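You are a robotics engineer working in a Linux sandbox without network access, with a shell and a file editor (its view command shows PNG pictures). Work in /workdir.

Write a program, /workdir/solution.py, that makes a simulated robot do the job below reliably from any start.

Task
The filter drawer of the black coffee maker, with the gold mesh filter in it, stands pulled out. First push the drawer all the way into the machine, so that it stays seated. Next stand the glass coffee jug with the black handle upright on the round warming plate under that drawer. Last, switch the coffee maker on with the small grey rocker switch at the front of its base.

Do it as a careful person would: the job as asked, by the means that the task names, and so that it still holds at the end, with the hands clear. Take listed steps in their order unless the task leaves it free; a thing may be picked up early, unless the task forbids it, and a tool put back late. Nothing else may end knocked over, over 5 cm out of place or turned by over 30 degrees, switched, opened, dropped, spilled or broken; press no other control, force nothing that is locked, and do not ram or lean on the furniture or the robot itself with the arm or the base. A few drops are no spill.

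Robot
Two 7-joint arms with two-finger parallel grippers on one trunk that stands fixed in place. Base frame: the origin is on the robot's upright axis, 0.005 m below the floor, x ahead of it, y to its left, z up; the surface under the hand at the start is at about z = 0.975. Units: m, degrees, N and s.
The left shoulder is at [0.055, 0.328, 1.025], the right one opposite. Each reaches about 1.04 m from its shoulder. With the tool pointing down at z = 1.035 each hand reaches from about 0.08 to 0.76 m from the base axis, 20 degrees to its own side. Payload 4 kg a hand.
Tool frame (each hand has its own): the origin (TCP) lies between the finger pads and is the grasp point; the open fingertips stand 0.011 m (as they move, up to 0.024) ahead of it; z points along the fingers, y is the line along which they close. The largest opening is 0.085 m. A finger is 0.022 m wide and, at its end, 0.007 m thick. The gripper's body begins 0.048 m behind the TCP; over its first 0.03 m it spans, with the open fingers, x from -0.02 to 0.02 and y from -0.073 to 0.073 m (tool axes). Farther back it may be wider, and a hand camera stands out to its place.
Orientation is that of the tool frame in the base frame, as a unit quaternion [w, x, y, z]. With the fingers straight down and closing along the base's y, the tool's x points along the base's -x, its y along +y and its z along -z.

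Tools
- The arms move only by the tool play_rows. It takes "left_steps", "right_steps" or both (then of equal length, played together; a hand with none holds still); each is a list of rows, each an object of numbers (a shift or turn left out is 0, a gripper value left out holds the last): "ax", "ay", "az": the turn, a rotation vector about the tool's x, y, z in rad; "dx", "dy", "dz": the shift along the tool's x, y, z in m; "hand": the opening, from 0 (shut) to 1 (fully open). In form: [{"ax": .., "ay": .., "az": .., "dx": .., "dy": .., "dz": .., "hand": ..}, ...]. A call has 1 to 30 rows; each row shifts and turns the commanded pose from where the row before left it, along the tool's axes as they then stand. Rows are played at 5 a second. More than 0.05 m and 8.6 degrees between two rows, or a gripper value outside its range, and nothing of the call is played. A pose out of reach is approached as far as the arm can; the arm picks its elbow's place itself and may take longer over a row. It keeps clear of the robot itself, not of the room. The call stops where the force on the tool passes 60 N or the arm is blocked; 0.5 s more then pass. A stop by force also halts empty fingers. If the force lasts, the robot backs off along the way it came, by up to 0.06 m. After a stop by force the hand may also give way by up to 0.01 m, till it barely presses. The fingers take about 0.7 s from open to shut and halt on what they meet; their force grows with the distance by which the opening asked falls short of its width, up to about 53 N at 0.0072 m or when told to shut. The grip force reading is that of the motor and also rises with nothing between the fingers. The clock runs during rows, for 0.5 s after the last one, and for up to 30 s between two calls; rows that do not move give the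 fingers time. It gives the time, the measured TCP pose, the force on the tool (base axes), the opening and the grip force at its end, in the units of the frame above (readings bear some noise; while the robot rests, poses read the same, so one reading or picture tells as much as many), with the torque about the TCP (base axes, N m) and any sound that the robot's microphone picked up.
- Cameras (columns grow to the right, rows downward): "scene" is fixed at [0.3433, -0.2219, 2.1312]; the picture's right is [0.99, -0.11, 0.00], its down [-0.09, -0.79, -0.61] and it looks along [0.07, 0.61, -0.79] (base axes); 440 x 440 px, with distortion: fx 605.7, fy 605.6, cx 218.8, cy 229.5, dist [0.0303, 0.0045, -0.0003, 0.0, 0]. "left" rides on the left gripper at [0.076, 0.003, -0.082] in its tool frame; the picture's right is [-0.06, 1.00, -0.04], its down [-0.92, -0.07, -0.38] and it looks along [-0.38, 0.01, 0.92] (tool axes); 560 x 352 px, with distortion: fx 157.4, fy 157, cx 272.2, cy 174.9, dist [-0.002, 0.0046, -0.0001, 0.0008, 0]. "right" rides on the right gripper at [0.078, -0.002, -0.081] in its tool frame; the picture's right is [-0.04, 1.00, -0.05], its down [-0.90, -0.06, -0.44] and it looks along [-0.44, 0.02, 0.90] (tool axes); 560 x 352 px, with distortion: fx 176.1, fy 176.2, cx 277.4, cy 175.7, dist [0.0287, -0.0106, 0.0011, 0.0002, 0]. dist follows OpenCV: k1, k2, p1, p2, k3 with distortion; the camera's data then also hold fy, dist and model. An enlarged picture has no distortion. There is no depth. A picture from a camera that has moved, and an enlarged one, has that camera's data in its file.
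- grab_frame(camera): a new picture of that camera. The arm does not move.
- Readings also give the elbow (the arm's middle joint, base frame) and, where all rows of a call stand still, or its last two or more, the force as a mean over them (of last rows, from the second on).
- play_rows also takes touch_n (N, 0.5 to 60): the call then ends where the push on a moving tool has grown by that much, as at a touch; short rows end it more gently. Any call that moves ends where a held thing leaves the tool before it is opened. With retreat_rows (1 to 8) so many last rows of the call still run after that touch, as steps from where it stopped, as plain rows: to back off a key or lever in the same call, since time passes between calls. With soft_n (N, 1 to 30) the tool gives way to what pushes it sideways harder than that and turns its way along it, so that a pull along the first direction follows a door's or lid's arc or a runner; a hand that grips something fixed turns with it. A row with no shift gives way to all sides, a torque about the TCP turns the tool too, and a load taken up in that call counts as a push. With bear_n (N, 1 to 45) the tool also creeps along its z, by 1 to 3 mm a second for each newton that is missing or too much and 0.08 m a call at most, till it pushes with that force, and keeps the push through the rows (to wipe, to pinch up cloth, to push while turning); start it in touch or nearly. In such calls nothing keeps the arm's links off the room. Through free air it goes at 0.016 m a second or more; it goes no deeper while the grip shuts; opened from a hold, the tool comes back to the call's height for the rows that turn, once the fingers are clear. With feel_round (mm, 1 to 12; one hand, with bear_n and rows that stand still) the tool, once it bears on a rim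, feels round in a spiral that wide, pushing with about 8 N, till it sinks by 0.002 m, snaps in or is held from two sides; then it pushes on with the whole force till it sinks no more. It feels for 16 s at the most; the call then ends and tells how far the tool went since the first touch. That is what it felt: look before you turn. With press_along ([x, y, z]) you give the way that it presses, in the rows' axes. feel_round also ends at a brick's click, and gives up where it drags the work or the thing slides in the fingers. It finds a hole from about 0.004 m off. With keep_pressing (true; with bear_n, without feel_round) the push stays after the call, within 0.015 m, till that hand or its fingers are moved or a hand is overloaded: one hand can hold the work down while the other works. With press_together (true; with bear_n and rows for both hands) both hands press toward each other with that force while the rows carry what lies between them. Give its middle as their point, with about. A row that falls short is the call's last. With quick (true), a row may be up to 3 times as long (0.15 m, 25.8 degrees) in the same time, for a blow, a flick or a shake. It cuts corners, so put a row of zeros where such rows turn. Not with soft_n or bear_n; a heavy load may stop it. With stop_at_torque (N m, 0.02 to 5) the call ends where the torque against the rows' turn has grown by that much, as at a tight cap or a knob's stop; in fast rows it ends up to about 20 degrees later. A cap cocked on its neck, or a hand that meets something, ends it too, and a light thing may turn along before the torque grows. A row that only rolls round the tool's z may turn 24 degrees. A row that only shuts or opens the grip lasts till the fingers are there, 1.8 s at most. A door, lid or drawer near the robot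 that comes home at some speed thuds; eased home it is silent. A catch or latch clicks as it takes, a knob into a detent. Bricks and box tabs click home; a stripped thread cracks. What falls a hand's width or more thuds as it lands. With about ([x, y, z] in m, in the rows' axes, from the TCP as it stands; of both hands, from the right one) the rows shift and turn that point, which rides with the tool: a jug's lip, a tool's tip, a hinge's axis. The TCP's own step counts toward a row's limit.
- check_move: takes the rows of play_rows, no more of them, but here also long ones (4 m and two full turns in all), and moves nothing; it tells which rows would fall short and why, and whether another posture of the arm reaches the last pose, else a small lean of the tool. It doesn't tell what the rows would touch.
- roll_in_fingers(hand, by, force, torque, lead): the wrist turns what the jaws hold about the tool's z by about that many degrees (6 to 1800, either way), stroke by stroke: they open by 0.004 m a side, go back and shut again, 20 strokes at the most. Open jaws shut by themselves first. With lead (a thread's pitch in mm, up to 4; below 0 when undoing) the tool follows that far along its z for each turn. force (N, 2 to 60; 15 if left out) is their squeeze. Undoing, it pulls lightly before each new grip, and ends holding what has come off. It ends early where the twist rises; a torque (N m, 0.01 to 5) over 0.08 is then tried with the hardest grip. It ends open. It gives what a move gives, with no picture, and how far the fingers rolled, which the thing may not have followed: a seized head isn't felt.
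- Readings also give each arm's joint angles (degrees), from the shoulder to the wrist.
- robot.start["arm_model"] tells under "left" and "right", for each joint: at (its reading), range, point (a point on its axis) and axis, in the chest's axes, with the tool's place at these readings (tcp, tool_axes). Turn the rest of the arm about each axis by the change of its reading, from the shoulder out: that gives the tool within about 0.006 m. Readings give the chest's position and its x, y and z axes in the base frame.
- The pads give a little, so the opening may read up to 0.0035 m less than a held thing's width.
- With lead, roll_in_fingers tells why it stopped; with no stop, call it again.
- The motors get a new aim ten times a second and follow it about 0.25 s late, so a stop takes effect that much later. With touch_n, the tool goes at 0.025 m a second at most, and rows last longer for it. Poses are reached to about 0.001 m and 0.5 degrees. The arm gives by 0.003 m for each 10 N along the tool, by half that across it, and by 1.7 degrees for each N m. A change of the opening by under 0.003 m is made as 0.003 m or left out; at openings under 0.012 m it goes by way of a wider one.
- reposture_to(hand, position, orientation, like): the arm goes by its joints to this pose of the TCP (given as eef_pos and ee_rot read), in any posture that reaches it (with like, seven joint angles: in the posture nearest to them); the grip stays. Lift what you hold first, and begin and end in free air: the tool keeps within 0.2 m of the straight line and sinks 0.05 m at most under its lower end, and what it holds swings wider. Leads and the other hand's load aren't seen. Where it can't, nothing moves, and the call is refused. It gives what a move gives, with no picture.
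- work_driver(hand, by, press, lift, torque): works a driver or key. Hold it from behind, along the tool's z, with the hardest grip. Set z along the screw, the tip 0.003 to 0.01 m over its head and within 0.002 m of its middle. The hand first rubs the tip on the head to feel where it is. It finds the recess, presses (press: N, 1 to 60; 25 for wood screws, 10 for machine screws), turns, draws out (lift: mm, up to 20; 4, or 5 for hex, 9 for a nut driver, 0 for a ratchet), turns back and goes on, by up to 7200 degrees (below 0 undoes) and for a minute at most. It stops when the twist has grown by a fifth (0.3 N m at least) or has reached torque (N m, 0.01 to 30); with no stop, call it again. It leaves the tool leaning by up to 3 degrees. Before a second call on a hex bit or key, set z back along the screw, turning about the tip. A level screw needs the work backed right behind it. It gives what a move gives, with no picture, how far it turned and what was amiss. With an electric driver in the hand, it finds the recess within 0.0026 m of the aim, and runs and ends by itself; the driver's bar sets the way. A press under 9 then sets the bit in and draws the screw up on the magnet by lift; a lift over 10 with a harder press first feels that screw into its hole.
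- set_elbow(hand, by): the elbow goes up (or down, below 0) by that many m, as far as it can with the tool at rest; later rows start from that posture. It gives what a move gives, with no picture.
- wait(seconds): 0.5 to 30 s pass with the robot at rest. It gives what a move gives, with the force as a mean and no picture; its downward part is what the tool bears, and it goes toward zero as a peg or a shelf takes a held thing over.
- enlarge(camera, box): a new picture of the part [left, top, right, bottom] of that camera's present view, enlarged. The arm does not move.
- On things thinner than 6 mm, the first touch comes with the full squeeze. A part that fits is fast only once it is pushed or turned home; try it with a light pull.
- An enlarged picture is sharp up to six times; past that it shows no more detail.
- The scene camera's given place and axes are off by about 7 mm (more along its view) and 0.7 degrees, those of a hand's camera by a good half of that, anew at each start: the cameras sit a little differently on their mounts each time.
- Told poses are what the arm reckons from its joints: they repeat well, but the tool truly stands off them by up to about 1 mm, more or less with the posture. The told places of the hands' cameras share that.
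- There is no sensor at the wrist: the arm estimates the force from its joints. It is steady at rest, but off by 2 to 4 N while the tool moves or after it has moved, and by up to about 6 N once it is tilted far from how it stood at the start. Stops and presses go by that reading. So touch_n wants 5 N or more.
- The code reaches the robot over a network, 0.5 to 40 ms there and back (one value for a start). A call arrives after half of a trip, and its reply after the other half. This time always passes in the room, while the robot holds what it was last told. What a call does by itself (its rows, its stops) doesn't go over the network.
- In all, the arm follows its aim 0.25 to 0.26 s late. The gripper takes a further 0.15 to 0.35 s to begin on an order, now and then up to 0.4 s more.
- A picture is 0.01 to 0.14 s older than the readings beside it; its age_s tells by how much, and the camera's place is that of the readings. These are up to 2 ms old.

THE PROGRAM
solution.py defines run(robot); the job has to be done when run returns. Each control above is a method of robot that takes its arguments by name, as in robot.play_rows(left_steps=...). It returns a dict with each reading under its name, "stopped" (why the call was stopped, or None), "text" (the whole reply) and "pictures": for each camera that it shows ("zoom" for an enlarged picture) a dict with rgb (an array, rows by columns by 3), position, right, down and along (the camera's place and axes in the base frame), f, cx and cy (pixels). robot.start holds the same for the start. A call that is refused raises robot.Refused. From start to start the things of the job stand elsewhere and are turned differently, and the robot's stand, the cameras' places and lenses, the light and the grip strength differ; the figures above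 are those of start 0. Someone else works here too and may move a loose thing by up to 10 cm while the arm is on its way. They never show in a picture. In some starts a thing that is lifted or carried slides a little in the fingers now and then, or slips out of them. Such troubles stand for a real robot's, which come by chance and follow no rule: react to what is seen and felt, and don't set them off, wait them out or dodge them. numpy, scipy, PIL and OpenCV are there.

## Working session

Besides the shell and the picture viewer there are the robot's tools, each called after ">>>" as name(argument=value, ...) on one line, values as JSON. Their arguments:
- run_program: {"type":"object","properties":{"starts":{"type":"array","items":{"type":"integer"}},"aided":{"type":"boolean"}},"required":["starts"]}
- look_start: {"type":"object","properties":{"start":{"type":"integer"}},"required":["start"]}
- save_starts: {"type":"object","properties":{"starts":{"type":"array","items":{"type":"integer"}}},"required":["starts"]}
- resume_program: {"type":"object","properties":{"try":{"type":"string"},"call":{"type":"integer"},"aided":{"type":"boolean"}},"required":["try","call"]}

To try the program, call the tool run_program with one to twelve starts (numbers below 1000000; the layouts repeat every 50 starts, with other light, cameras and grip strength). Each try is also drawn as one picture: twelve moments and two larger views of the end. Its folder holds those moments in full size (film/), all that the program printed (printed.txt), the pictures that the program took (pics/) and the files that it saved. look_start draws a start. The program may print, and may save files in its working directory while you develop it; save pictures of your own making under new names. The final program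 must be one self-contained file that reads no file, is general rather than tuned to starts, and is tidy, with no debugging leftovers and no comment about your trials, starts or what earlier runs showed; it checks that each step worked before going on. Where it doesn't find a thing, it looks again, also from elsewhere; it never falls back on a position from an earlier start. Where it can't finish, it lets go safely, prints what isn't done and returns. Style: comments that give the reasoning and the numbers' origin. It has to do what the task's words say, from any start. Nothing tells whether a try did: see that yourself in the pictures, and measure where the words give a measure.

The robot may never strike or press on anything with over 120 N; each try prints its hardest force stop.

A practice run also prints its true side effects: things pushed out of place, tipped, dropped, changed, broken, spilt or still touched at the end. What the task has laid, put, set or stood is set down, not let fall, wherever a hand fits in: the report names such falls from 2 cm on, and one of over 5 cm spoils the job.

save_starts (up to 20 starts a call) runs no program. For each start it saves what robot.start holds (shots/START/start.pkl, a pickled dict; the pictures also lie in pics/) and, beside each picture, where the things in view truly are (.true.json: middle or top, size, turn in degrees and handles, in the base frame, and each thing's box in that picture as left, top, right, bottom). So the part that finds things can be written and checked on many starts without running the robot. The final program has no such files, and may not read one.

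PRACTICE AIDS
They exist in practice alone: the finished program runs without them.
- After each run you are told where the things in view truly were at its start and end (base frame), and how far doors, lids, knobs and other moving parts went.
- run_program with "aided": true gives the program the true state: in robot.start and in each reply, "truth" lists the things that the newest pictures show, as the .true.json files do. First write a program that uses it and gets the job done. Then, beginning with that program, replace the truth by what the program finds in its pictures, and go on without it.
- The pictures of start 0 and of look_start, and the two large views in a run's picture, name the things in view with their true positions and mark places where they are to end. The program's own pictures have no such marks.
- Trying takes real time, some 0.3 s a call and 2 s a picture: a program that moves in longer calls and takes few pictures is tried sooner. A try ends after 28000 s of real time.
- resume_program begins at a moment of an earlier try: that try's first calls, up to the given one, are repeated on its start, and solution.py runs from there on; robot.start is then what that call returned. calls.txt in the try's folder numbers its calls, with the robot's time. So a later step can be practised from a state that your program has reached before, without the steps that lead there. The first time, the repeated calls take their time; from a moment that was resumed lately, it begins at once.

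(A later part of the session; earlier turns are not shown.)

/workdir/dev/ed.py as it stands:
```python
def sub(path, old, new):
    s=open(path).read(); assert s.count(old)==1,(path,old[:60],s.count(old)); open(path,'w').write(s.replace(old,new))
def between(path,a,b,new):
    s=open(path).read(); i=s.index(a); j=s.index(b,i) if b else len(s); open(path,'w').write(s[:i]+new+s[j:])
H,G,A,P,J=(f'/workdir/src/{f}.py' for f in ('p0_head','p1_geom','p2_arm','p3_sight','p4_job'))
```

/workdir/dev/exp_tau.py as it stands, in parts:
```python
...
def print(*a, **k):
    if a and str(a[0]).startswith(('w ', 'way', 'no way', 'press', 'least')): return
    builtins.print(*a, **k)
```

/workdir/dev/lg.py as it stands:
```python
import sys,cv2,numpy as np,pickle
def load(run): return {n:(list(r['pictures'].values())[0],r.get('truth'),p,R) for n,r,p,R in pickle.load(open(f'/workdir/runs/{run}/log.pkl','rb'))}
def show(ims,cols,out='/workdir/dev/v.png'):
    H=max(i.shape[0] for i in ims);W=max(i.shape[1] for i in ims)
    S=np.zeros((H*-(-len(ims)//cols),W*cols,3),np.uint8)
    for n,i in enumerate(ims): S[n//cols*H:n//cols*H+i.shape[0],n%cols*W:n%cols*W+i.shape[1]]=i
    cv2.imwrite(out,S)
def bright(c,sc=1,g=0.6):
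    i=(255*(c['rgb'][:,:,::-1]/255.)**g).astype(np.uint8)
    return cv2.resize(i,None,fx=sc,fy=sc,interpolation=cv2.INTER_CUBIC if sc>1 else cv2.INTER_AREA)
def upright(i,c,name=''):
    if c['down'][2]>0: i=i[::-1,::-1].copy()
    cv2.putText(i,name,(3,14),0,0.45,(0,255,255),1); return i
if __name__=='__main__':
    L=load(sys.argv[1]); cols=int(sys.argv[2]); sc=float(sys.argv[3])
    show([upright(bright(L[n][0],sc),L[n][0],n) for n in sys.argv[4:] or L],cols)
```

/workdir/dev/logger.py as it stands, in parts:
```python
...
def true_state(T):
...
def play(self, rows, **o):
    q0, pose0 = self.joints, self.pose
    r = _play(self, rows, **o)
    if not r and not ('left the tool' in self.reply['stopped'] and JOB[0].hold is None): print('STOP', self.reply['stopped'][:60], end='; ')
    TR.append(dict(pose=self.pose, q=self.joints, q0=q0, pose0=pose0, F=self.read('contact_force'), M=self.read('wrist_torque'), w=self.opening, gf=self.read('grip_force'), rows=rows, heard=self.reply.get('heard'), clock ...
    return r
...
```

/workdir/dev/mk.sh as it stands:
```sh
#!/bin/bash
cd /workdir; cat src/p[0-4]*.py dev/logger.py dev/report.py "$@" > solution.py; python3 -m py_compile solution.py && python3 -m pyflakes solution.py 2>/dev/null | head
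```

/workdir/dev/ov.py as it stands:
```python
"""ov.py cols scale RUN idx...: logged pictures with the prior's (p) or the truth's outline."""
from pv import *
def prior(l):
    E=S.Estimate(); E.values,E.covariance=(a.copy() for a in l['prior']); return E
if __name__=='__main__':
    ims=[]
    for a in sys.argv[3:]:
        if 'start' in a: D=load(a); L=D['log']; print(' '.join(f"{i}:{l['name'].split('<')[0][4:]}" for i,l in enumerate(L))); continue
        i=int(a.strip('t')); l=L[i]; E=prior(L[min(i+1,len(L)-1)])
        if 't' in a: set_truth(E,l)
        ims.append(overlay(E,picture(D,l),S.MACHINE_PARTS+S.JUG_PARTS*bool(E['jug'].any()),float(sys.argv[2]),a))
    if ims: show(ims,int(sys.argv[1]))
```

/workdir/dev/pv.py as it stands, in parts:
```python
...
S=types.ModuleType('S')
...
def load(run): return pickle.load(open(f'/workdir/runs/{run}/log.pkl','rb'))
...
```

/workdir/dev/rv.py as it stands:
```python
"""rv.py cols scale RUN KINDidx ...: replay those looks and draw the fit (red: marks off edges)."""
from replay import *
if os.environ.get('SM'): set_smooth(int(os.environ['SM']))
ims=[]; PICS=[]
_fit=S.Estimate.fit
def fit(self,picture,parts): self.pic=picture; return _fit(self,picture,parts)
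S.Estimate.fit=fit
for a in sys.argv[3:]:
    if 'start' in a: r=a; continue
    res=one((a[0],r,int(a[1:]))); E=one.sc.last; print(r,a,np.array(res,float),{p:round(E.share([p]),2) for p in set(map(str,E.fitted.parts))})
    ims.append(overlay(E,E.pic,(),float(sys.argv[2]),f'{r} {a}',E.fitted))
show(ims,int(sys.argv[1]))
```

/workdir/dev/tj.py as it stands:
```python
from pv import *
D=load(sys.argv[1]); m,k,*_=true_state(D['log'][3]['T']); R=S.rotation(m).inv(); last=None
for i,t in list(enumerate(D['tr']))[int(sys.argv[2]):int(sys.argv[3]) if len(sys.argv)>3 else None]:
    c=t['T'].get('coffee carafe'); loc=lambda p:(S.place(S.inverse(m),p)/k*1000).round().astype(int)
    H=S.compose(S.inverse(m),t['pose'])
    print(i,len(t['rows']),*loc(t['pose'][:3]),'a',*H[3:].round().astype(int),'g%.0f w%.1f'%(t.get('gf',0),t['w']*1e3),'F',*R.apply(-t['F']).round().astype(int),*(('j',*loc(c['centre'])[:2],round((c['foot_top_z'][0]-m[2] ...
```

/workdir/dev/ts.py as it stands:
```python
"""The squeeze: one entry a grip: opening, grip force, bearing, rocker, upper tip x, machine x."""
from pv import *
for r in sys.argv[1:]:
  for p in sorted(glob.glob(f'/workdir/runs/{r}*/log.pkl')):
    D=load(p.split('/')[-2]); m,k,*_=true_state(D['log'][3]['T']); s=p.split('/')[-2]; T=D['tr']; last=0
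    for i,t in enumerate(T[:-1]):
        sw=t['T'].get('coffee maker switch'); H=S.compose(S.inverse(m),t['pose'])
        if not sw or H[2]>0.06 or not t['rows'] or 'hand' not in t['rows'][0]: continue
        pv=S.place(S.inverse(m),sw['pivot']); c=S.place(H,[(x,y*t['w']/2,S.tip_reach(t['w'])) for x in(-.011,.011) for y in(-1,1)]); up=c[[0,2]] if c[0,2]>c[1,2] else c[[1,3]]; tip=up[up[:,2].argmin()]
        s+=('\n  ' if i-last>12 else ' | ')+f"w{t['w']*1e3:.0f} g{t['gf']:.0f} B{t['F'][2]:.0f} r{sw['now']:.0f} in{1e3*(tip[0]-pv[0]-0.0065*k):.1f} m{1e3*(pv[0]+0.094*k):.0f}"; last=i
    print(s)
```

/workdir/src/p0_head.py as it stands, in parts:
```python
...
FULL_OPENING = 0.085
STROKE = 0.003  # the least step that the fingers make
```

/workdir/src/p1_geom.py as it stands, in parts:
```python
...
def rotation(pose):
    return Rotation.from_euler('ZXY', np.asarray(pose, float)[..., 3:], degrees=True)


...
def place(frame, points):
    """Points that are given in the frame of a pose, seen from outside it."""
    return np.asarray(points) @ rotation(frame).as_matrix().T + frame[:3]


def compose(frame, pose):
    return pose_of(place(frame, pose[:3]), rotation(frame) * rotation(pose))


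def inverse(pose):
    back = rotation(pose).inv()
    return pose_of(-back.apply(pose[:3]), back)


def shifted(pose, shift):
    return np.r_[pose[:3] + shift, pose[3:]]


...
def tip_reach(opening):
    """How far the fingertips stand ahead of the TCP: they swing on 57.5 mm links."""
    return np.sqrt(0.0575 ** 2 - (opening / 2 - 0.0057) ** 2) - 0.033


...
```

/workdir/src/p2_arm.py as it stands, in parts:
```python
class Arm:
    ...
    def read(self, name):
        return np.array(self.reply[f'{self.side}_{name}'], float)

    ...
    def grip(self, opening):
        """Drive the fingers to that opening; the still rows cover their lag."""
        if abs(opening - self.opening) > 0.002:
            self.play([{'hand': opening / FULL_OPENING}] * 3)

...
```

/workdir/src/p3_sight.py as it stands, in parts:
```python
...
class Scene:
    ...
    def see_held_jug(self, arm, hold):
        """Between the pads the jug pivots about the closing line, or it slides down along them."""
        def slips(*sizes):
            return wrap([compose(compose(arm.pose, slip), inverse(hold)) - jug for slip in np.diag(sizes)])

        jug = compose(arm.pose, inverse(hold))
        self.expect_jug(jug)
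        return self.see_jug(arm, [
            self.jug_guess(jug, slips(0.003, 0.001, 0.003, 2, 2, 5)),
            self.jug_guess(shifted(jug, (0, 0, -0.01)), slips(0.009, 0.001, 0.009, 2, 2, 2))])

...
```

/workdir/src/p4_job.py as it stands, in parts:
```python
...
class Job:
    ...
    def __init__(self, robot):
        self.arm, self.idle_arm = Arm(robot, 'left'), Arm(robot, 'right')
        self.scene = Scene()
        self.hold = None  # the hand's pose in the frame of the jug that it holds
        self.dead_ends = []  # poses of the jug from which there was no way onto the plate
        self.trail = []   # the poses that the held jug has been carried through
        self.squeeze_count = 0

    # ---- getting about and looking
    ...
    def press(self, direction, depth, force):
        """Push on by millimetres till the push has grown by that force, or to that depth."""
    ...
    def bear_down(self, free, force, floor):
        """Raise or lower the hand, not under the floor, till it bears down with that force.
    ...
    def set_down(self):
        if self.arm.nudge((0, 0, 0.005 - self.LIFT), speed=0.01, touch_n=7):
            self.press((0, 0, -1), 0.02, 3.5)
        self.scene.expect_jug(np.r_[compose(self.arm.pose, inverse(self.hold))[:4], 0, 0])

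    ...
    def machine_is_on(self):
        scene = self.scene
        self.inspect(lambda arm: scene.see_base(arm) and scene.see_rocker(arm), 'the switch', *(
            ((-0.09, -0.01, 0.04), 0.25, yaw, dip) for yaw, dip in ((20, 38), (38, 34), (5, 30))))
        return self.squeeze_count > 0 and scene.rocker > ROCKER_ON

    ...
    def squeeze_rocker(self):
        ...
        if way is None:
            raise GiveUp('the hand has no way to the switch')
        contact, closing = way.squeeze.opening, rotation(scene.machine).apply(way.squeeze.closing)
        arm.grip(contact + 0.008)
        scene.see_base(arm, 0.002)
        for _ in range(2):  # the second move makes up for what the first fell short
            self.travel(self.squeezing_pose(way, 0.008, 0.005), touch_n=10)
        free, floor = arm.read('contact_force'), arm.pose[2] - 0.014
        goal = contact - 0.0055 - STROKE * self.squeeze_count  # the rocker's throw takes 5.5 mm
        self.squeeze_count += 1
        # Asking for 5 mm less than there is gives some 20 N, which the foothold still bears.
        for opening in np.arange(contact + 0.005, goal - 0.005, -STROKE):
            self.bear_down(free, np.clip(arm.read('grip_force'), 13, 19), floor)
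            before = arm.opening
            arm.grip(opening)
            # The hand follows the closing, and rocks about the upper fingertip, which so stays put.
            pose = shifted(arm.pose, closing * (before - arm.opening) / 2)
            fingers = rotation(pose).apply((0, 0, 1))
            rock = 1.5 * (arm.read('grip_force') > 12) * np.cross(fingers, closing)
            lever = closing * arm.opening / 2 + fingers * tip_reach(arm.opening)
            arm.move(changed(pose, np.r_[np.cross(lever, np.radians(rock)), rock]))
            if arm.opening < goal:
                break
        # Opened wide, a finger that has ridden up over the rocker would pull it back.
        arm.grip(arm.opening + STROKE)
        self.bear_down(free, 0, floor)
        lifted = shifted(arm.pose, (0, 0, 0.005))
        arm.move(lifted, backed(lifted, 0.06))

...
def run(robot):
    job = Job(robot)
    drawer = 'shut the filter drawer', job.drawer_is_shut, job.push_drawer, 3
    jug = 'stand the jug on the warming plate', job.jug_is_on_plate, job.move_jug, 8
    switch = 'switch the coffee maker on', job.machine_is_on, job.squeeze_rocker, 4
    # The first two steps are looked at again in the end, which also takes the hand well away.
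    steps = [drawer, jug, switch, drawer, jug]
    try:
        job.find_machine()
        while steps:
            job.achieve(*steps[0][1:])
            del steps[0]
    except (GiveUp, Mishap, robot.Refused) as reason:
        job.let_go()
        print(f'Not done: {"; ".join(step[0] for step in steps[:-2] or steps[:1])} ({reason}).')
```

```bash
cd /workdir/dev && export OMP_NUM_THREADS=1; python3 tj.py 032_start7 77 95;  timeout 200 python3 rv.py 3 1.1 032_start7 H23 H24 H25 030_start3 H23 H24 H25 | cut -c1-110
```

```text
77 9 -302 -76 178 a 27 0 135 g0 w49.9 F 1 0 -2 j -188 -18 1 -153 0 
78 3 -261 -55 126 a 27 0 135 g0 w49.9 F 1 0 -1 j -188 -18 1 -153 0 
79 3 -261 -55 127 a 27 0 135 g45 w12.9 F 1 1 -1 j -188 -18 1 -153 0 
80 1 -261 -53 140 a 27 0 135 g6 w13.1 F 1 0 0 j -195 -20 1 -153 0 
81 1 -257 -59 147 a 29 1 131 g45 w12.9 F 0 1 2 j -189 -21 6 -150 4 
82 3 -258 -41 189 a 29 0 131 g45 w12.9 F 1 0 2 j -190 -3 43 -150 4 
83 1 -258 -42 190 a 29 0 131 g44 w12.9 F 1 1 2 j -190 -4 44 -151 4 
84 10 -94 -34 192 a 22 0 131 g45 w12.9 F 1 0 2 j -21 -6 46 -158 4 
85 1 -94 -34 193 a 22 0 132 g45 w12.9 F 0 0 3 j -23 -5 46 -158 3 
86 4 -93 -34 185 a 22 0 132 g45 w12.9 F 2 -1 1 j -21 -5 39 -158 3 
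87 1 -93 -34 184 a 22 0 132 g45 w12.9 F 1 0 2 j -21 -5 39 -158 3 
88 1 -93 -33 183 a 22 0 132 g45 w12.9 F 1 0 2 j -21 -4 38 -158 3 
89 1 -93 -33 182 a 22 0 132 g45 w12.9 F 2 0 1 j -21 -4 36 -158 3 
90 1 -93 -33 181 a 22 0 132 g45 w12.9 F 2 0 1 j -21 -5 36 -158 3 
91 1 -94 -34 180 a 22 0 132 g45 w12.9 F 1 0 1 j -23 -5 35 -158 3 
92 1 -94 -34 180 a 22 0 132 g45 w12.9 F 1 0 -1 j -23 -5 35 -158 3 
93 1 -94 -34 180 a 22 0 132 g44 w12.9 F 1 0 -3 j -23 -5 35 -158 3 
94 3 -93 -33 177 a 22 1 132 g0 w49.9 F 1 1 -1 j -18 -1 38 -157 0 
032_start7 H23 [ 1.    0.92  2.84  0.09 -0.85  1.2   0.18 12.   -0.58  0.28] {'machine': np.float32(0.87), 'dr
032_start7 H24 [ 1.    0.9   2.72  0.07 -0.89  2.04 -0.51 12.    8.77 -3.56] {'machine': np.float32(0.89), 'dr
032_start7 H25 [ 1.    0.93  2.76  0.09 -0.97  1.83  0.39 12.    4.93 -2.67] {'machine': np.float32(0.91), 'dr
030_start3 H23 [ 1.    0.91  3.04  0.04 -2.38  1.45 -0.66 12.    0.38  0.4 ] {'machine': np.float32(0.81), 'ha
030_start3 H24 [ 1.    0.93  2.87  0.09 -2.35  1.88  0.47 12.   -0.31  0.7 ] {'machine': np.float32(0.91), 'dr
030_start3 H25 [ 1.    0.92  2.7   0.2  -2.65  2.9  -0.15 12.    7.21 -4.19] {'machine': np.float32(0.95), 'dr
```

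View /workdir/dev/v.png

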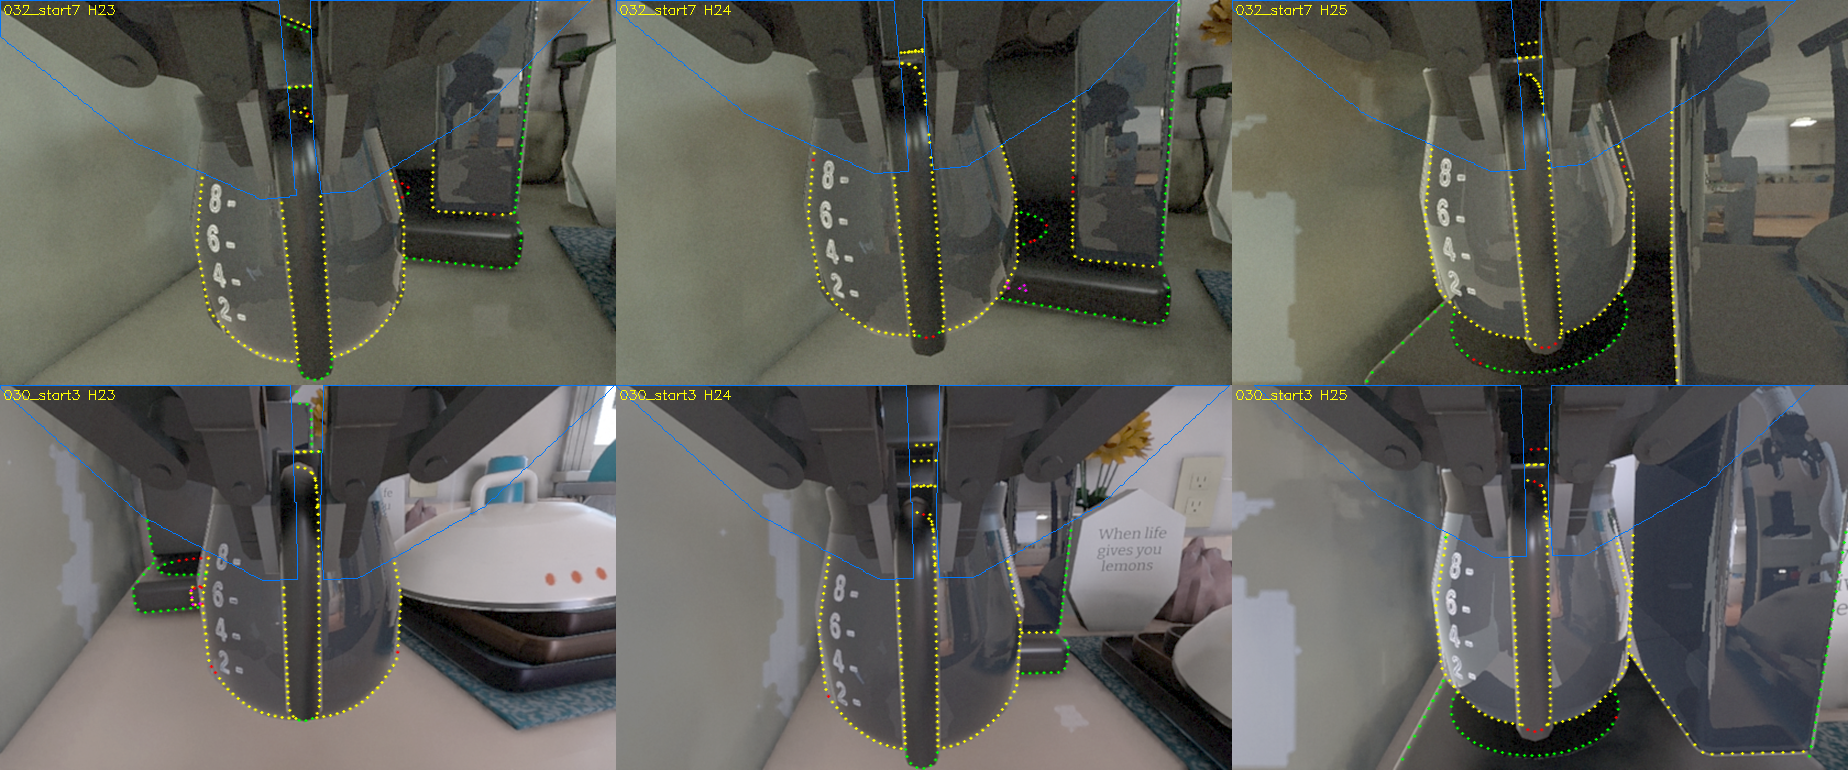

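```bash
cd /workdir && cat > /tmp/e.py <<'EOF'
import sys; sys.path.insert(0,'/workdir/dev')
from ed import *
sub(P,"slips(0.003, 0.001, 0.003, 2, 2, 5)","slips(0.003, 0.001, 0.003, 3, 3, 5)")
sub(J,"self.press((0, 0, -1), 0.02, 3.5)","self.press((0, 0, -1), 0.025, 3.5)")
sub(J,"job.move_jug, 8","job.move_jug, 12")
sub(J,"job.squeeze_rocker, 4","job.squeeze_rocker, 5")
EOF
python3 /tmp/e.py; dev/mk.sh; cd dev; export OMP_NUM_THREADS=1; timeout 560 python3 replay.py MBRS 030 031 032
```

```text
M 35 ok 35 share [0.7  0.76 0.87] err50/90/100 [3.2 5.3 6.5] [0.3 0.7 1.7] [0.7 2.2 3.7]
    030/3#3:0.89,6,-0,-1 030/3#6:0.84,5,-0,-0 031/1#3:0.87,5,1,0 031/1#6:0.82,5,0,3 031/10#3:0.75,6,1,1 031/10#6:0.75,5,-0,3 031/10#13:0.70,5,-0,-2 031/9#3:0.85,5,0,2
B 67 ok 64 share [0.78 0.85 0.9 ] err50/90/100 [2.2 3.3 4.6] [0.3 0.6 0.8]
    031/10#9!:0.67,4,-0 031/10#10!:0.57,3,-0 031/8#9!:0.56,2,1
R 26 ok 21 share [0.73 0.79 0.81] err50/90/100 [0.7 1.7 5.5]
    030/3#30!:0.66,6 031/1#34!:0.53,-3 031/1#35!:0.59,-1 031/5#37:0.73,-5 031/7#34!:0.65,-9 031/7#35!:0.62,-12
S 10 ok 10 share [0.76 0.78 0.88] err50/90/100 [4.1 6.3 7.4] [0.4 0.6 0.9] [0.7 3.1 3.4]
    030/3#1:0.89,6,-0,-1 031/1#1:0.88,5,1,0 031/10#1:0.76,7,1,3 031/9#1:0.85,6,0,2
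```

>>> run_program(starts=[7,1,5,6,10], aided=true)

```text
start 7: the program ran to its end; ended at 374 s after 283 calls; force stops 0; side effects: none; picture: runs/033_start7/film.png
truly, at the start (base frame, m): filter drawer middle [0.657, 0.434, 1.082], slid to 0.1069 (shut 0.0, open 0.117); coffee carafe middle [0.516, 0.439, 0.922], turned -32.0 degrees; warming plate top [0.786, 0.424, 0.893], turned -94.0 degrees; coffee maker switch middle [0.702, 0.431, 0.874], turned to -12.0 degrees (shut -12.0, open 12.0); glass turntable plate middle [0.562, -0.045, 0.918], turned -94.0 degrees; glass turntable plate middle [0.562, -0.041, 0.909], turned -94.0 degrees; floral pot lid middle [0.564, 0.17, 0.95], turned -95.0 degrees; baking sheet middle [0.569, 0.046, 0.892], turned -93.0 degrees; baking sheet middle [0.569, 0.047, 0.88], turned -94.0 degrees; baking sheet middle [0.569, 0.052, 0.87], turned -96.0 degrees; drying mat middle [0.591, 0.027, 0.858], turned -94.0 degrees
truly, at the end (base frame, m): filter drawer middle [0.773, 0.429, 1.082], slid to 0.0 (shut 0.0, open 0.117); coffee carafe middle [0.775, 0.421, 0.959], turned -74.0 degrees; warming plate top [0.796, 0.426, 0.893], turned -98.0 degrees; coffee maker switch middle [0.712, 0.437, 0.875], turned to 8.8 degrees (shut -12.0, open 12.0); floral pot lid middle [0.564, 0.17, 0.95], turned -95.0 degrees; mesh coffee filter middle [0.793, 0.426, 1.095], turned -97.0 degrees; glass turntable plate middle [0.562, -0.045, 0.918], turned -94.0 degrees; glass turntable plate middle [0.562, -0.041, 0.909], turned -94.0 degrees; water tank middle [0.783, 0.317, 0.982], turned -98.0 degrees; baking sheet middle [0.569, 0.046, 0.892], turned -93.0 degrees; baking sheet middle [0.569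, 0.047, 0.88], turned -94.0 degrees; baking sheet middle [0.569, 0.052, 0.87], turned -96.0 degrees; drying mat middle [0.591, 0.027, 0.858], turned -94.0 degrees; coffee maker middle [0.822, 0.388, 1.015], turned -98.0 degrees; little wooden sign middle [0.81, 0.177, 0.945], turned -94.0 degrees
truly, parts that move: filter drawer slides from 0 (shut) to 117 (open) mm: 106.9 at the start, -0 to 106.9 on the way, 0 at the end; coffee maker switch turns from -12 (shut) to 12 (open) degrees: -12 at the start, -12 to 12 on the way, 8.8 at the end; towel drawer slides from 0 (shut) to 357 (open) mm: 0 at the start, 0 to 0 on the way, 0 at the end
M88 121/120; M90 120/120; M82 -1/0; - 
 turn -34 12mm p90 c2.6; 
 place 203 12mm p45 c4.1; swing R82 -12/-12; 
 sq c0.1 w23 16 149 -90; R81 -12/-12; 
 sq c0.1 w23 16 149 -90; R82 6/6; 
 sq c0.1 w23 16 149 -90; R84 8/7; 
 sq c0.1 w23 16 149 -90; R84 11/9; M92 -1/0;

start 1: the program ran to its end; ended at 216 s after 163 calls; force stops 0; side effects: none; picture: runs/033_start1/film.png
truly, at the start (base frame, m): filter drawer middle [0.569, 0.513, 1.075], slid to 0.0997 (shut 0.0, open 0.117); coffee carafe middle [0.456, 0.437, 0.915], turned -75.0 degrees; warming plate top [0.691, 0.522, 0.887], turned -86.0 degrees; coffee maker switch middle [0.606, 0.516, 0.867], turned to -12.0 degrees (shut -12.0, open 12.0); glass turntable plate middle [0.54, 0.025, 0.915], turned -86.0 degrees; glass turntable plate middle [0.539, 0.029, 0.905], turned -86.0 degrees; mesh coffee filter middle [0.588, 0.514, 1.089], turned -86.0 degrees; floral pot lid middle [0.51, 0.24, 0.949], turned -86.0 degrees; baking sheet middle [0.533, 0.115, 0.888], turned -84.0 degrees; baking sheet middle [0.533, 0.119, 0.877], turned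 -86.0 degrees; baking sheet middle [0.531, 0.124, 0.865], turned -88.0 degrees; drying mat middle [0.557, 0.1, 0.851], turned -86.0 degrees
truly, at the end (base frame, m): filter drawer middle [0.669, 0.521, 1.075], slid to 0.0 (shut 0.0, open 0.117); coffee carafe middle [0.671, 0.513, 0.952], turned -63.0 degrees; warming plate top [0.691, 0.522, 0.887], turned -86.0 degrees; coffee maker switch middle [0.607, 0.517, 0.868], turned to 12.0 degrees (shut -12.0, open 12.0); floral pot lid middle [0.51, 0.24, 0.949], turned -86.0 degrees; mesh coffee filter middle [0.689, 0.522, 1.089], turned -86.0 degrees; glass turntable plate middle [0.54, 0.025, 0.915], turned -86.0 degrees; glass turntable plate middle [0.539, 0.029, 0.905], turned -86.0 degrees; baking sheet middle [0.533, 0.115, 0.888], turned -84.0 degrees; water tank middle [0.7, 0.414, 0.976], turned -86.0 degrees; baking sheet middle [0.533, 0.119, 0.877], turned -86.0 degrees; baking sheet middle [0.531, 0.124, 0.865], turned -88.0 degrees; drying mat middle [0.557, 0.1, 0.851], turned -86.0 degrees; coffee maker middle [0.724, 0.491, 1.009], turned -86.0 degrees; little wooden sign middle [0.752, 0.281, 0.94], turned -86.0 degrees
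truly, parts that move: filter drawer slides from 0 (shut) to 117 (open) mm: 99.7 at the start, 0 to 99.7 on the way, 0 at the end; coffee maker switch turns from -12 (shut) to 12 (open) degrees: -12 at the start, -12 to 12 on the way, 12 at the end; cup cupboard left door turns from 0 (shut) to 86 (open) degrees: 0 at the start, 0 to 0 on the way, 0 at the end; towel drawer slides from 0 (shut) to 356 (open) mm: 0 at the start, 0 to 0 on the way, 0 at the end
M89 1,-2,5,0.6,k-10 114/113; M84 115/113; M88 -0/0; - 
 turn 19 12mm p70 c3.3; 
 place 203 12mm p45 c5.8; swing R86 -11/-12; 
 sq c0.1 w23 24 149 -80; R86 13/12; M91 -1/0;

start 5: the program ran to its end; ended at 247 s after 203 calls; force stops 0; side effects: none; picture: runs/033_start5/film.png
truly, at the start (base frame, m): filter drawer middle [0.494, 0.504, 1.124], slid to 0.1163 (shut 0.0, open 0.121); coffee carafe middle [0.297, 0.492, 0.959], turned -145.0 degrees; warming plate top [0.632, 0.519, 0.93], turned -84.0 degrees; coffee maker switch middle [0.546, 0.51, 0.91], turned to -12.0 degrees (shut -12.0, open 12.0); round storage lid middle [0.666, -0.428, 0.975], turned -83.0 degrees; plastic bowl lid middle [0.696, -0.247, 1.019], turned 96.0 degrees; dish rack middle [0.688, -0.353, 0.961], turned -84.0 degrees; dishwasher latch middle [0.339, -0.227, 0.782], slid to 0.0 (shut 0.0, open 0.053); mesh coffee filter middle [0.514, 0.506, 1.138], turned -84.0 degrees; floral pot lid middle [0.456, 0.22, 0.991], turned -84.0 degrees; wooden drain board middle [0.693, -0.351, 0.896], turned -84.0 degrees; glass turntable plate middle [0.495, 0.002, 0.958], turned -84.0 degrees; glass turntable plate middle [0.495, 0.005, 0.948], turned -84.0 degrees; stemless wine glass middle [0.687,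 -0.149, 0.948], turned -83.0 degrees; tub lid middle [0.755, -0.394, 0.983], turned -84.0 degrees; dishwasher program dial middle [0.33, -0.433, 0.715], turned to 0.0 degrees (shut 0.0, open 180.0)
truly, at the end (base frame, m): filter drawer middle [0.61, 0.517, 1.124], slid to 0.0 (shut 0.0, open 0.121); coffee carafe middle [0.615, 0.51, 0.998], turned -61.0 degrees; warming plate top [0.633, 0.519, 0.93], turned -84.0 degrees; coffee maker switch middle [0.546, 0.51, 0.911], turned to 12.0 degrees (shut -12.0, open 12.0); floral pot lid middle [0.456, 0.22, 0.991], turned -84.0 degrees; mesh coffee filter middle [0.63, 0.519, 1.138], turned -84.0 degrees; round storage lid middle [0.666, -0.428, 0.975], turned -83.0 degrees; plastic bowl lid middle [0.696, -0.247, 1.019], turned 96.0 degrees; dish rack middle [0.688, -0.353, 0.961], turned -84.0 degrees; dishwasher latch middle [0.339, -0.227, 0.782], slid to 0.0 (shut 0.0, open 0.053); water tank middle [0.646, 0.408, 1.022], turned -84.0 degrees; wooden drain board middle [0.693, -0.351, 0.896], turned -84.0 degrees; glass turntable plate middle [0.495, 0.002, 0.958], turned -84.0 degrees; glass turntable plate middle [0.495, 0.005, 0.948], turned -84.0 degrees; stemless wine glass middle [0.687, -0.149, 0.948], turned -83.0 degrees; tub lid middle [0.755, -0.394, 0.983], turned -84.0 degrees
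truly, parts that move: filter drawer slides from 0 (shut) to 121 (open) mm: 116.3 at the start, -0 to 116.3 on the way, 0 at the end; coffee maker switch turns from -12 (shut) to 12 (open) degrees: -12 at the start, -12 to 12 on the way, 12 at the end; dishwasher latch slides from 0 (shut) to 53 (open) mm: 0 at the start, 0 to 0 on the way, 0 at the end; dishwasher program dial turns from 0 (shut) to 180 (open) degrees: 0 at the start, 0 to 0 on the way, 0 at the end; cup cupboard left door turns from 0 (shut) to 86 (open) degrees: 0 at the start, 0 to 0 on the way, 0 at the end; towel drawer slides from 0 (shut) to 368 (open) mm: 0 at the start, 0 to 0 on the way, 0 at the end
swing M84 127/127; M86 127/127; M85 -0/0; FJ!0 564,-125; - 
 turn 75 6mm p90 c7.5; - 
 turn 15 13mm p90 c1.5; 
 place 203 13mm p45 c4.0; swing 
 place 203 13mm p45 c3.0; R76 -12/-12; 
 sq c0.0 w24 8 149 -90; R85 12/12; M87 -0/0;

start 6: the program ran to its end; ended at 334 s after 246 calls; force stops 0; side effects: none; picture: runs/033_start6/film.png
truly, at the start (base frame, m): filter drawer middle [0.588, 0.469, 1.082], slid to 0.1073 (shut 0.0, open 0.117); coffee carafe middle [0.401, 0.474, 0.923], turned -47.0 degrees; warming plate top [0.718, 0.48, 0.895], turned -85.0 degrees; coffee maker switch middle [0.634, 0.473, 0.876], turned to -12.0 degrees (shut -12.0, open 12.0); mesh coffee filter middle [0.608, 0.471, 1.095], turned -85.0 degrees; glass turntable plate middle [0.575, -0.015, 0.921], turned -85.0 degrees; glass turntable plate middle [0.575, -0.012, 0.911], turned -85.0 degrees; floral pot lid middle [0.542, 0.197, 0.954], turned -85.0 degrees; baking sheet middle [0.567, 0.074, 0.894], turned -84.0 degrees; baking sheet middle [0.567, 0.077, 0.883], turned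 -85.0 degrees; baking sheet middle [0.567, 0.081, 0.872], turned -87.0 degrees; drying mat middle [0.591, 0.059, 0.86], turned -85.0 degrees; water tank middle [0.729, 0.373, 0.983], turned -85.0 degrees
truly, at the end (base frame, m): filter drawer middle [0.703, 0.481, 1.082], slid to 0.0 (shut 0.0, open 0.117); coffee carafe middle [0.706, 0.475, 0.96], turned -63.0 degrees; coffee maker switch middle [0.642, 0.479, 0.876], turned to 11.9 degrees (shut -12.0, open 12.0); floral pot lid middle [0.542, 0.197, 0.954], turned -85.0 degrees; mesh coffee filter middle [0.724, 0.482, 1.095], turned -88.0 degrees; glass turntable plate middle [0.575, -0.015, 0.921], turned -85.0 degrees; glass turntable plate middle [0.575, -0.012, 0.911], turned -85.0 degrees; water tank middle [0.732, 0.374, 0.983], turned -88.0 degrees; baking sheet middle [0.567, 0.074, 0.894], turned -84.0 degrees; baking sheet middle [0.567, 0.077, 0.883], turned -85.0 degrees; baking sheet middle [0.567, 0.081, 0.872], turned -87.0 degrees; drying mat middle [0.591, 0.059, 0.86], turned -85.0 degrees; coffee maker middle [0.757, 0.45, 1.016], turned -88.0 degrees; little wooden sign middle [0.782, 0.241, 0.948], turned -85.0 degrees
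truly, parts that move: filter drawer slides from 0 (shut) to 117 (open) mm: 107.3 at the start, -0 to 107.3 on the way, 0 at the end; coffee maker switch turns from -12 (shut) to 12 (open) degrees: -12 at the start, -12 to 12 on the way, 11.9 at the end; cup cupboard left door turns from 0 (shut) to 86 (open) degrees: 0 at the start, 0 to 0 on the way, 0 at the end; towel drawer slides from 0 (shut) to 354 (open) mm: 0 at the start, 0 to 0 on the way, 0 at the end
M87 121/122; M87 120/122; M90 -1/0; - 
 turn -8 12mm p90 c3.1; swing STOP stopped in row 3 (left hand): the force on the tool changed ; 
 place 203 12mm p39 c2.9; J!44 73,0; Trying again: the jug has been moved
J!46 73,0; 
 place 203 12mm p45 c5.0; swing R84 -10/-12; 
 sq c0.1 w23 16 149 -90; swing R82 -6/-7; 
 sq c0.1 w23 16 149 -90; R78 5/5; 
 sq c0.1 w23 16 149 -90; R82 13/12; M91 -1/0;

start 10: the program ran to its end; ended at 276 s after 234 calls; force stops 0; side effects: none; picture: runs/033_start10/film.png
truly, at the start (base frame, m): filter drawer middle [0.568, 0.418, 1.088], slid to 0.1025 (shut 0.0, open 0.117); coffee carafe middle [0.54, 0.417, 0.928], turned -12.0 degrees; warming plate top [0.693, 0.421, 0.899], turned -89.0 degrees; coffee maker switch middle [0.609, 0.419, 0.88], turned to -12.0 degrees (shut -12.0, open 12.0); glass turntable plate middle [0.52, -0.067, 0.925], turned -89.0 degrees; floral pot lid middle [0.5, 0.147, 0.956], turned -88.0 degrees; glass turntable plate middle [0.52, -0.063, 0.915], turned -89.0 degrees; mesh coffee filter middle [0.588, 0.418, 1.102], turned -89.0 degrees; baking sheet middle [0.518, 0.023, 0.898], turned -87.0 degrees; baking sheet middle [0.518, 0.027, 0.887], turned -89.0 degrees; baking sheet middle [0.517, 0.03, 0.876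], turned -91.0 degrees; drying mat middle [0.54, 0.006, 0.864], turned -89.0 degrees
truly, at the end (base frame, m): filter drawer middle [0.677, 0.423, 1.088], slid to 0.0 (shut 0.0, open 0.117); coffee carafe middle [0.683, 0.416, 0.965], turned -67.0 degrees; coffee maker switch middle [0.615, 0.423, 0.881], turned to 12.0 degrees (shut -12.0, open 12.0); floral pot lid middle [0.5, 0.147, 0.956], turned -88.0 degrees; glass turntable plate middle [0.52, -0.067, 0.925], turned -89.0 degrees; mesh coffee filter middle [0.697, 0.422, 1.102], turned -91.0 degrees; glass turntable plate middle [0.52, -0.063, 0.915], turned -89.0 degrees; baking sheet middle [0.518, 0.023, 0.898], turned -87.0 degrees; baking sheet middle [0.518, 0.027, 0.887], turned -89.0 degrees; water tank middle [0.7, 0.313, 0.989], turned -91.0 degrees; baking sheet middle [0.517, 0.03, 0.876], turned -91.0 degrees; drying mat middle [0.54, 0.006, 0.864], turned -89.0 degrees; coffee maker middle [0.73, 0.388, 1.021], turned -91.0 degrees; little wooden sign middle [0.743, 0.177, 0.956], turned -89.0 degrees
truly, parts that move: filter drawer slides from 0 (shut) to 117 (open) mm: 102.5 at the start, -0 to 102.5 on the way, 0 at the end; coffee maker switch turns from -12 (shut) to 12 (open) degrees: -12 at the start, -12 to 12 on the way, 12 at the end; cup cupboard left door turns from 0 (shut) to 86 (open) degrees: 0 at the start, 0 to 0 on the way, 0 at the end; towel drawer slides from 0 (shut) to 357 (open) mm: 0 at the start, 0 to 0 on the way, 0 at the end
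M76 6,-3,3,0.9,k-4 119/115; M75 8,-2,2,-0.6,k-3 120/115; B!64 8,-2,2,-0.6,k-3; B!58 6,-3,2,0.0,k-3; M72 -2/0; FJ78 6,0; - 
 turn -48 6mm p90 c7.2; swing J!43 47,0; Trying again: the jug has been moved
J!22 74,1; FJ76; - 
 turn -48 12mm p90 c3.1; H82 10,1; J81 17,-0; 
 place 203 12mm p45 c5.4; J!64 17,-0; Trying again: the jug has been moved
J!63 17,-0; 
 place 203 12mm p45 c3.2; H91 5,0; STOP stopped in row 1 (left hand): the force on the tool changed ; Trying again: stopped in row 1 (left hand): the force on the tool changed by as much as was asked; the commanded pose now lies on the row's line, as far along as the tool got
J85 6,-1; 
 place 203 12mm p45 c3.8; J84 5,-1; H92 5,-1; R79 -13/-12; 
 sq c0.5 w23 24 149 -90; B75; R86 11/12; M87 5,0,1,0.1,k-2 0/0;
```

```bash
cd /workdir/dev && export OMP_NUM_THREADS=1; timeout 200 python3 ts.py 033; cat tr.py
```

```text
033_start1
  w29 g2 B14 r-12 in5.8 m1 | w26 g3 B16 r-12 in5.6 m1 | w24 g3 B15 r-12 in5.8 m1 | w18 g8 B18 r12 in5.8 m1 | w22 g2 B16 r12 in7.7 m1
033_start10
  w29 g3 B12 r-12 in-1.4 m4 | w25 g3 B11 r-12 in-1.5 m4 | w20 g0 B0 r1 in-2.3 m4 | w14 g10 B13 r12 in-3.8 m6 | w13 g1 B12 r12 in-4.5 m7
033_start5
  w30 g3 B12 r-12 in3.2 m1 | w27 g3 B13 r-12 in2.7 m1 | w23 g3 B13 r-12 in3.0 m1 | w23 g19 B12 r-12 in2.9 m1 | w19 g20 B14 r1 in1.7 m1 | w21 g0 B-0 r12 in4.6 m1
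033_start6
  w28 g2 B12 r-12 in-0.6 m2 | w26 g2 B13 r-12 in-0.6 m2 | w22 g2 B12 r-12 in5.1 m2 | w18 g4 B15 r7 in-0.4 m2 | w17 g18 B15 r12 in-0.2 m2 | w19 g0 B3 r-7 in0.5 m4
  w29 g3 B12 r-7 in1.1 m4 | w25 g3 B14 r-7 in1.3 m4 | w22 g3 B12 r-7 in1.0 m4 | w20 g6 B14 r12 in1.3 m4 | w19 g23 B13 r12 in1.1 m4 | w18 g31 B20 r12 in0.4 m4 | w13 g0 B1 r6 in-1.0 m6 | w13 g0 B0 r5 in0.5 m6
  w29 g3 B14 r5 in0.8 m6 | w25 g3 B14 r5 in0.8 m6 | w22 g3 B13 r5 in1.2 m6 | w20 g3 B13 r5 in1.1 m6 | w18 g18 B13 r12 in0.2 m7 | w16 g23 B15 r12 in-0.7 m7 | w14 g29 B18 r12 in2.3 m7 | w6 g0 B-0 r12 in-4.2 m9 | w9 g0 B0 r12 in-0.3 m9
033_start7
  w28 g3 B14 r-12 in-0.5 m5 | w26 g2 B14 r-12 in-0.4 m5 | w23 g2 B15 r-11 in5.5 m5 | w18 g4 B17 r12 in5.3 m5 | w17 g25 B16 r12 in5.3 m5 | w19 g0 B1 r-12 in4.8 m5
  w28 g2 B14 r-12 in4.7 m5 | w26 g2 B13 r-12 in4.8 m5 | w22 g2 B14 r-12 in4.6 m5 | w16 g4 B14 r12 in4.7 m5 | w16 g20 B15 r12 in4.9 m5 | w10 g0 B3 r7 in-4.3 m6 | w13 g0 B2 r6 in6.1 m6
  w29 g3 B14 r6 in5.0 m6 | w26 g2 B14 r6 in5.0 m6 | w23 g2 B15 r6 in5.3 m6 | w20 g2 B14 r6 in5.2 m6 | w18 g18 B14 r12 in5.1 m6 | w17 g26 B17 r12 in4.8 m6 | w8 g0 B2 r9 in3.3 m6 | w12 g0 B0 r7 in2.2 m6
  w29 g3 B14 r7 in4.9 m7 | w26 g2 B12 r7 in4.8 m7 | w23 g3 B14 r7 in4.9 m7 | w20 g3 B14 r7 in5.1 m7 | w18 g17 B13 r12 in4.8 m7 | w17 g26 B18 r12 in4.3 m7 | w3 g13 B20 r12 in-5.1 m6 | w5 g8 B18 r9 in2.4 m10
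from pv import *
D=load(sys.argv[1]); m,k,*_=true_state(D['log'][3]['T']); R=S.rotation(m).inv(); np.set_printoptions(precision=1)
for i,t in list(enumerate(D['tr']))[int(sys.argv[2]):int(sys.argv[3]) if len(sys.argv)>3 else None:int(sys.argv[4]) if len(sys.argv)>4 else 1]:
    c=S.place(S.inverse(m),S.place(t['pose'],(-0.011,0,S.tip_reach(t['w']))))/k*1000
    T=t['T']; sw=T.get('coffee maker switch',{})
    print(i,len(t['rows']),*c.round().astype(int),'g%.0f w%.1f'%(t.get('gf',0),t['w']*1e3),'F',*R.apply(-t['F']).round(1),'d',T.get('filter drawer',{}).get('now'),sw.get('now'),*((S.place(S.inverse(m),sw['pivot'])/k*1000).round().astype(int) if sw else ''),t['heard'] or '')
```

```bash
cd /workdir/dev && export OMP_NUM_THREADS=1; cat > tq.py <<'EOF'
"""All rows of the squeezes: tq.py RUN [from to]: upper/lower tip (x,z from the rocker's pivot, mm)."""
from pv import *
D=load(sys.argv[1]); m,k,*_=true_state(D['log'][3]['T']); R=S.rotation(m).inv(); a,b=(int(x) for x in (sys.argv[2:4] or (0,999)))
for i,t in list(enumerate(D['tr']))[a:b]:
    sw=t['T'].get('coffee maker switch'); H=S.compose(S.inverse(m),t['pose'])
    if not sw or H[2]>0.06 or not t['rows']: continue
    pv=S.place(S.inverse(m),sw['pivot']); c=(S.place(H,[(0,y*t['w']/2,S.tip_reach(t['w'])) for y in(-1,1)])-pv)*1e3; c=c[np.argsort(-c[:,2])]
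    print(i,'ask%.0f'%(85*t['rows'][0]['hand']) if 'hand' in t['rows'][0] else 'move ',f"w{t['w']*1e3:.1f} g{t['gf']:.0f} r{sw['now']:.0f} F",*R.apply(-t['F']).round().astype(int),'up',*c[0,[0,2]].round(1),'lo',*c[1,[0,2]].round(1),'p%.1f'%(S.rotation(H).as_euler('ZYZ',degrees=True)[1]-90),t['heard'] or '')
EOF
python3 tq.py 033_start7 | head -34
```

```text
105 move  w31.3 g0 r-12 F 1 -1 -1 up 8.2 24.3 lo -17.7 8.2 p59.0 
106 move  w31.3 g0 r-12 F 2 -1 -2 up 8.4 23.2 lo -17.5 7.1 p59.0 
107 move  w31.3 g0 r-12 F 0 -1 -1 up 8.2 18.1 lo -17.8 2.0 p59.0 
108 move  w31.5 g1 r-12 F 4 0 -5 up 8.4 17.8 lo -17.6 1.2 p58.3 
109 move  w31.5 g2 r-12 F 6 1 -10 up 8.6 17.8 lo -17.2 1.1 p57.9 
110 move  w32.0 g2 r-12 F 6 1 -11 up 9.1 18.1 lo -17.0 1.0 p57.8 
111 move  w32.0 g3 r-12 F 6 2 -13 up 9.2 18.3 lo -16.9 1.0 p57.4 
112 ask28 w28.3 g3 r-12 F 6 0 -14 up 8.1 17.6 lo -14.9 2.3 p57.3 
113 move  w28.8 g3 r-12 F 7 1 -13 up 9.1 18.2 lo -14.3 2.7 p57.4 
114 ask25 w26.0 g2 r-12 F 7 2 -14 up 8.1 17.7 lo -13.0 3.7 p57.3 
115 move  w26.0 g2 r-12 F 7 1 -14 up 9.1 18.2 lo -12.0 4.2 p57.3 
116 ask22 w22.8 g2 r-11 F 7 0 -15 up 8.5 17.8 lo -10.1 5.6 p57.7 
117 move  w22.8 g2 r-11 F 6 0 -14 up 8.8 18.0 lo -9.8 5.8 p57.9 
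118 ask19 w17.7 g4 r12 F 6 0 -17 up 8.3 18.1 lo -6.2 8.6 p57.8 
119 move  w17.7 g4 r12 F 10 0 -17 up 8.3 18.0 lo -6.2 8.6 p57.9 
121 ask13 w17.3 g25 r12 F 10 0 -16 up 8.3 18.0 lo -5.9 8.8 p57.9 
122 move  w16.3 g25 r12 F 10 1 -15 up 7.5 17.8 lo -5.7 8.8 p56.4 
123 ask19 w19.1 g0 r-12 F 2 0 -1 up 7.9 20.4 lo -7.5 9.7 p56.2 
130 move  w31.3 g0 r-12 F 1 -1 -2 up 8.0 22.4 lo -18.0 6.4 p59.1 
131 move  w31.3 g0 r-12 F 2 -2 -2 up 8.2 24.3 lo -17.7 8.1 p58.8 
132 move  w31.3 g0 r-12 F 0 -1 -2 up 7.3 19.4 lo -18.6 3.2 p58.8 
133 move  w31.3 g1 r-12 F 3 -2 -6 up 7.8 17.8 lo -18.0 1.5 p58.5 
134 move  w31.5 g1 r-12 F 4 -1 -10 up 8.1 17.9 lo -17.8 1.2 p58.2 
135 move  w31.5 g2 r-12 F 6 -1 -12 up 8.5 18.3 lo -17.3 1.5 p57.8 
136 ask28 w28.3 g2 r-12 F 6 -1 -14 up 7.6 17.9 lo -15.5 2.9 p57.9 
137 move  w28.1 g2 r-12 F 7 -1 -13 up 7.9 18.0 lo -15.1 3.1 p58.0 
138 ask25 w25.5 g2 r-12 F 7 0 -13 up 7.7 17.8 lo -13.2 4.3 p58.1 
139 move  w25.5 g1 r-12 F 7 0 -12 up 8.0 18.0 lo -13.0 4.5 p58.2 
140 move  w25.5 g2 r-12 F 7 -1 -13 up 8.4 18.2 lo -12.5 4.7 p58.1 
141 ask22 w22.1 g2 r-12 F 6 0 -14 up 7.5 17.8 lo -10.6 6.1 p57.9 
142 move  w22.1 g2 r-12 F 7 0 -14 up 7.9 18.0 lo -10.2 6.3 p58.0 
143 ask19 w16.3 g4 r12 F 5 -1 -14 up 7.6 17.9 lo -5.7 9.3 p57.8 
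144 move  w16.3 g3 r12 F 8 0 -14 up 7.7 17.9 lo -5.7 9.3 p58.1 
146 ask13 w16.3 g20 r12 F 9 1 -15 up 7.8 18.0 lo -5.6 9.4 p58.3 
```

```bash
cd /workdir && cat > /tmp/e.py <<'EOF'
import sys; sys.path.insert(0,'/workdir/dev')
from ed import *
between(J,"        goal = contact - 0.0055","            # The hand follows the closing",'''        for depth in itertools.count(-0.005, STROKE):
            self.bear_down(free, np.clip(arm.read('grip_force'), 13, 19), floor)
            before = arm.opening
            arm.grip(max(contact - depth, 0.0))
''')
between(J,"            if arm.opening < goal:","        lifted = shifted(arm.pose, (0, 0, 0.005))",'''            # The rocker's throw takes 5 mm of closing; asking for as much again gives some 20 N.
            if depth > self.squeezed and (arm.opening < contact - 0.005 or depth > 0.009):
                break
        self.squeezed = depth
        # The fingers only slacken: opening, the lower one would wipe the rocker back.
        self.bear_down(free, 0, floor)
        if arm.read('grip_force') > 8:
            arm.grip(arm.opening)
''')
sub(J,"        self.squeeze_count = 0\n","        self.squeezed = 0.0  # how far the fingers were last told to close on the rocker\n")
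sub(J,"self.squeeze_count > 0","self.squeezed > 0")
sub(A,"""        if abs(opening - self.opening) > 0.002:
            self.play([{'hand': opening / FULL_OPENING}] * 3)""","""        self.play([{'hand': opening / FULL_OPENING}] * 3)""")
EOF
python3 /tmp/e.py; dev/mk.sh; cd dev; export OMP_NUM_THREADS=1; python3 ov.py 2 1 033_start10; timeout 200 python3 ov.py 3 1.1 033_start10 2 4 5 6 7 9 >/dev/null
```

```text
0:pads 1:_machine 2:_machine 3:machine 4:machine 5:machine 6:machine 7:machine 8:machine 9:base 10:base 11:base 12:base 13:machine 14:machine 15:machine 16:_jug 17:_jug 18:jug 19:jug 20:_jug 21:_jug 22:jug 23:jug 24:jug 25:jug 26:jug 27:jug 28:_jug 29:_jug 30:jug 31:jug 32:jug 33:jug 34:jug 35:jug 36:jug 37:jug 38:jug 39:jug 40:base 41:rocker 42:base 43:base 44:rocker 45:machine 46:machine 47:machine 48:jug
```

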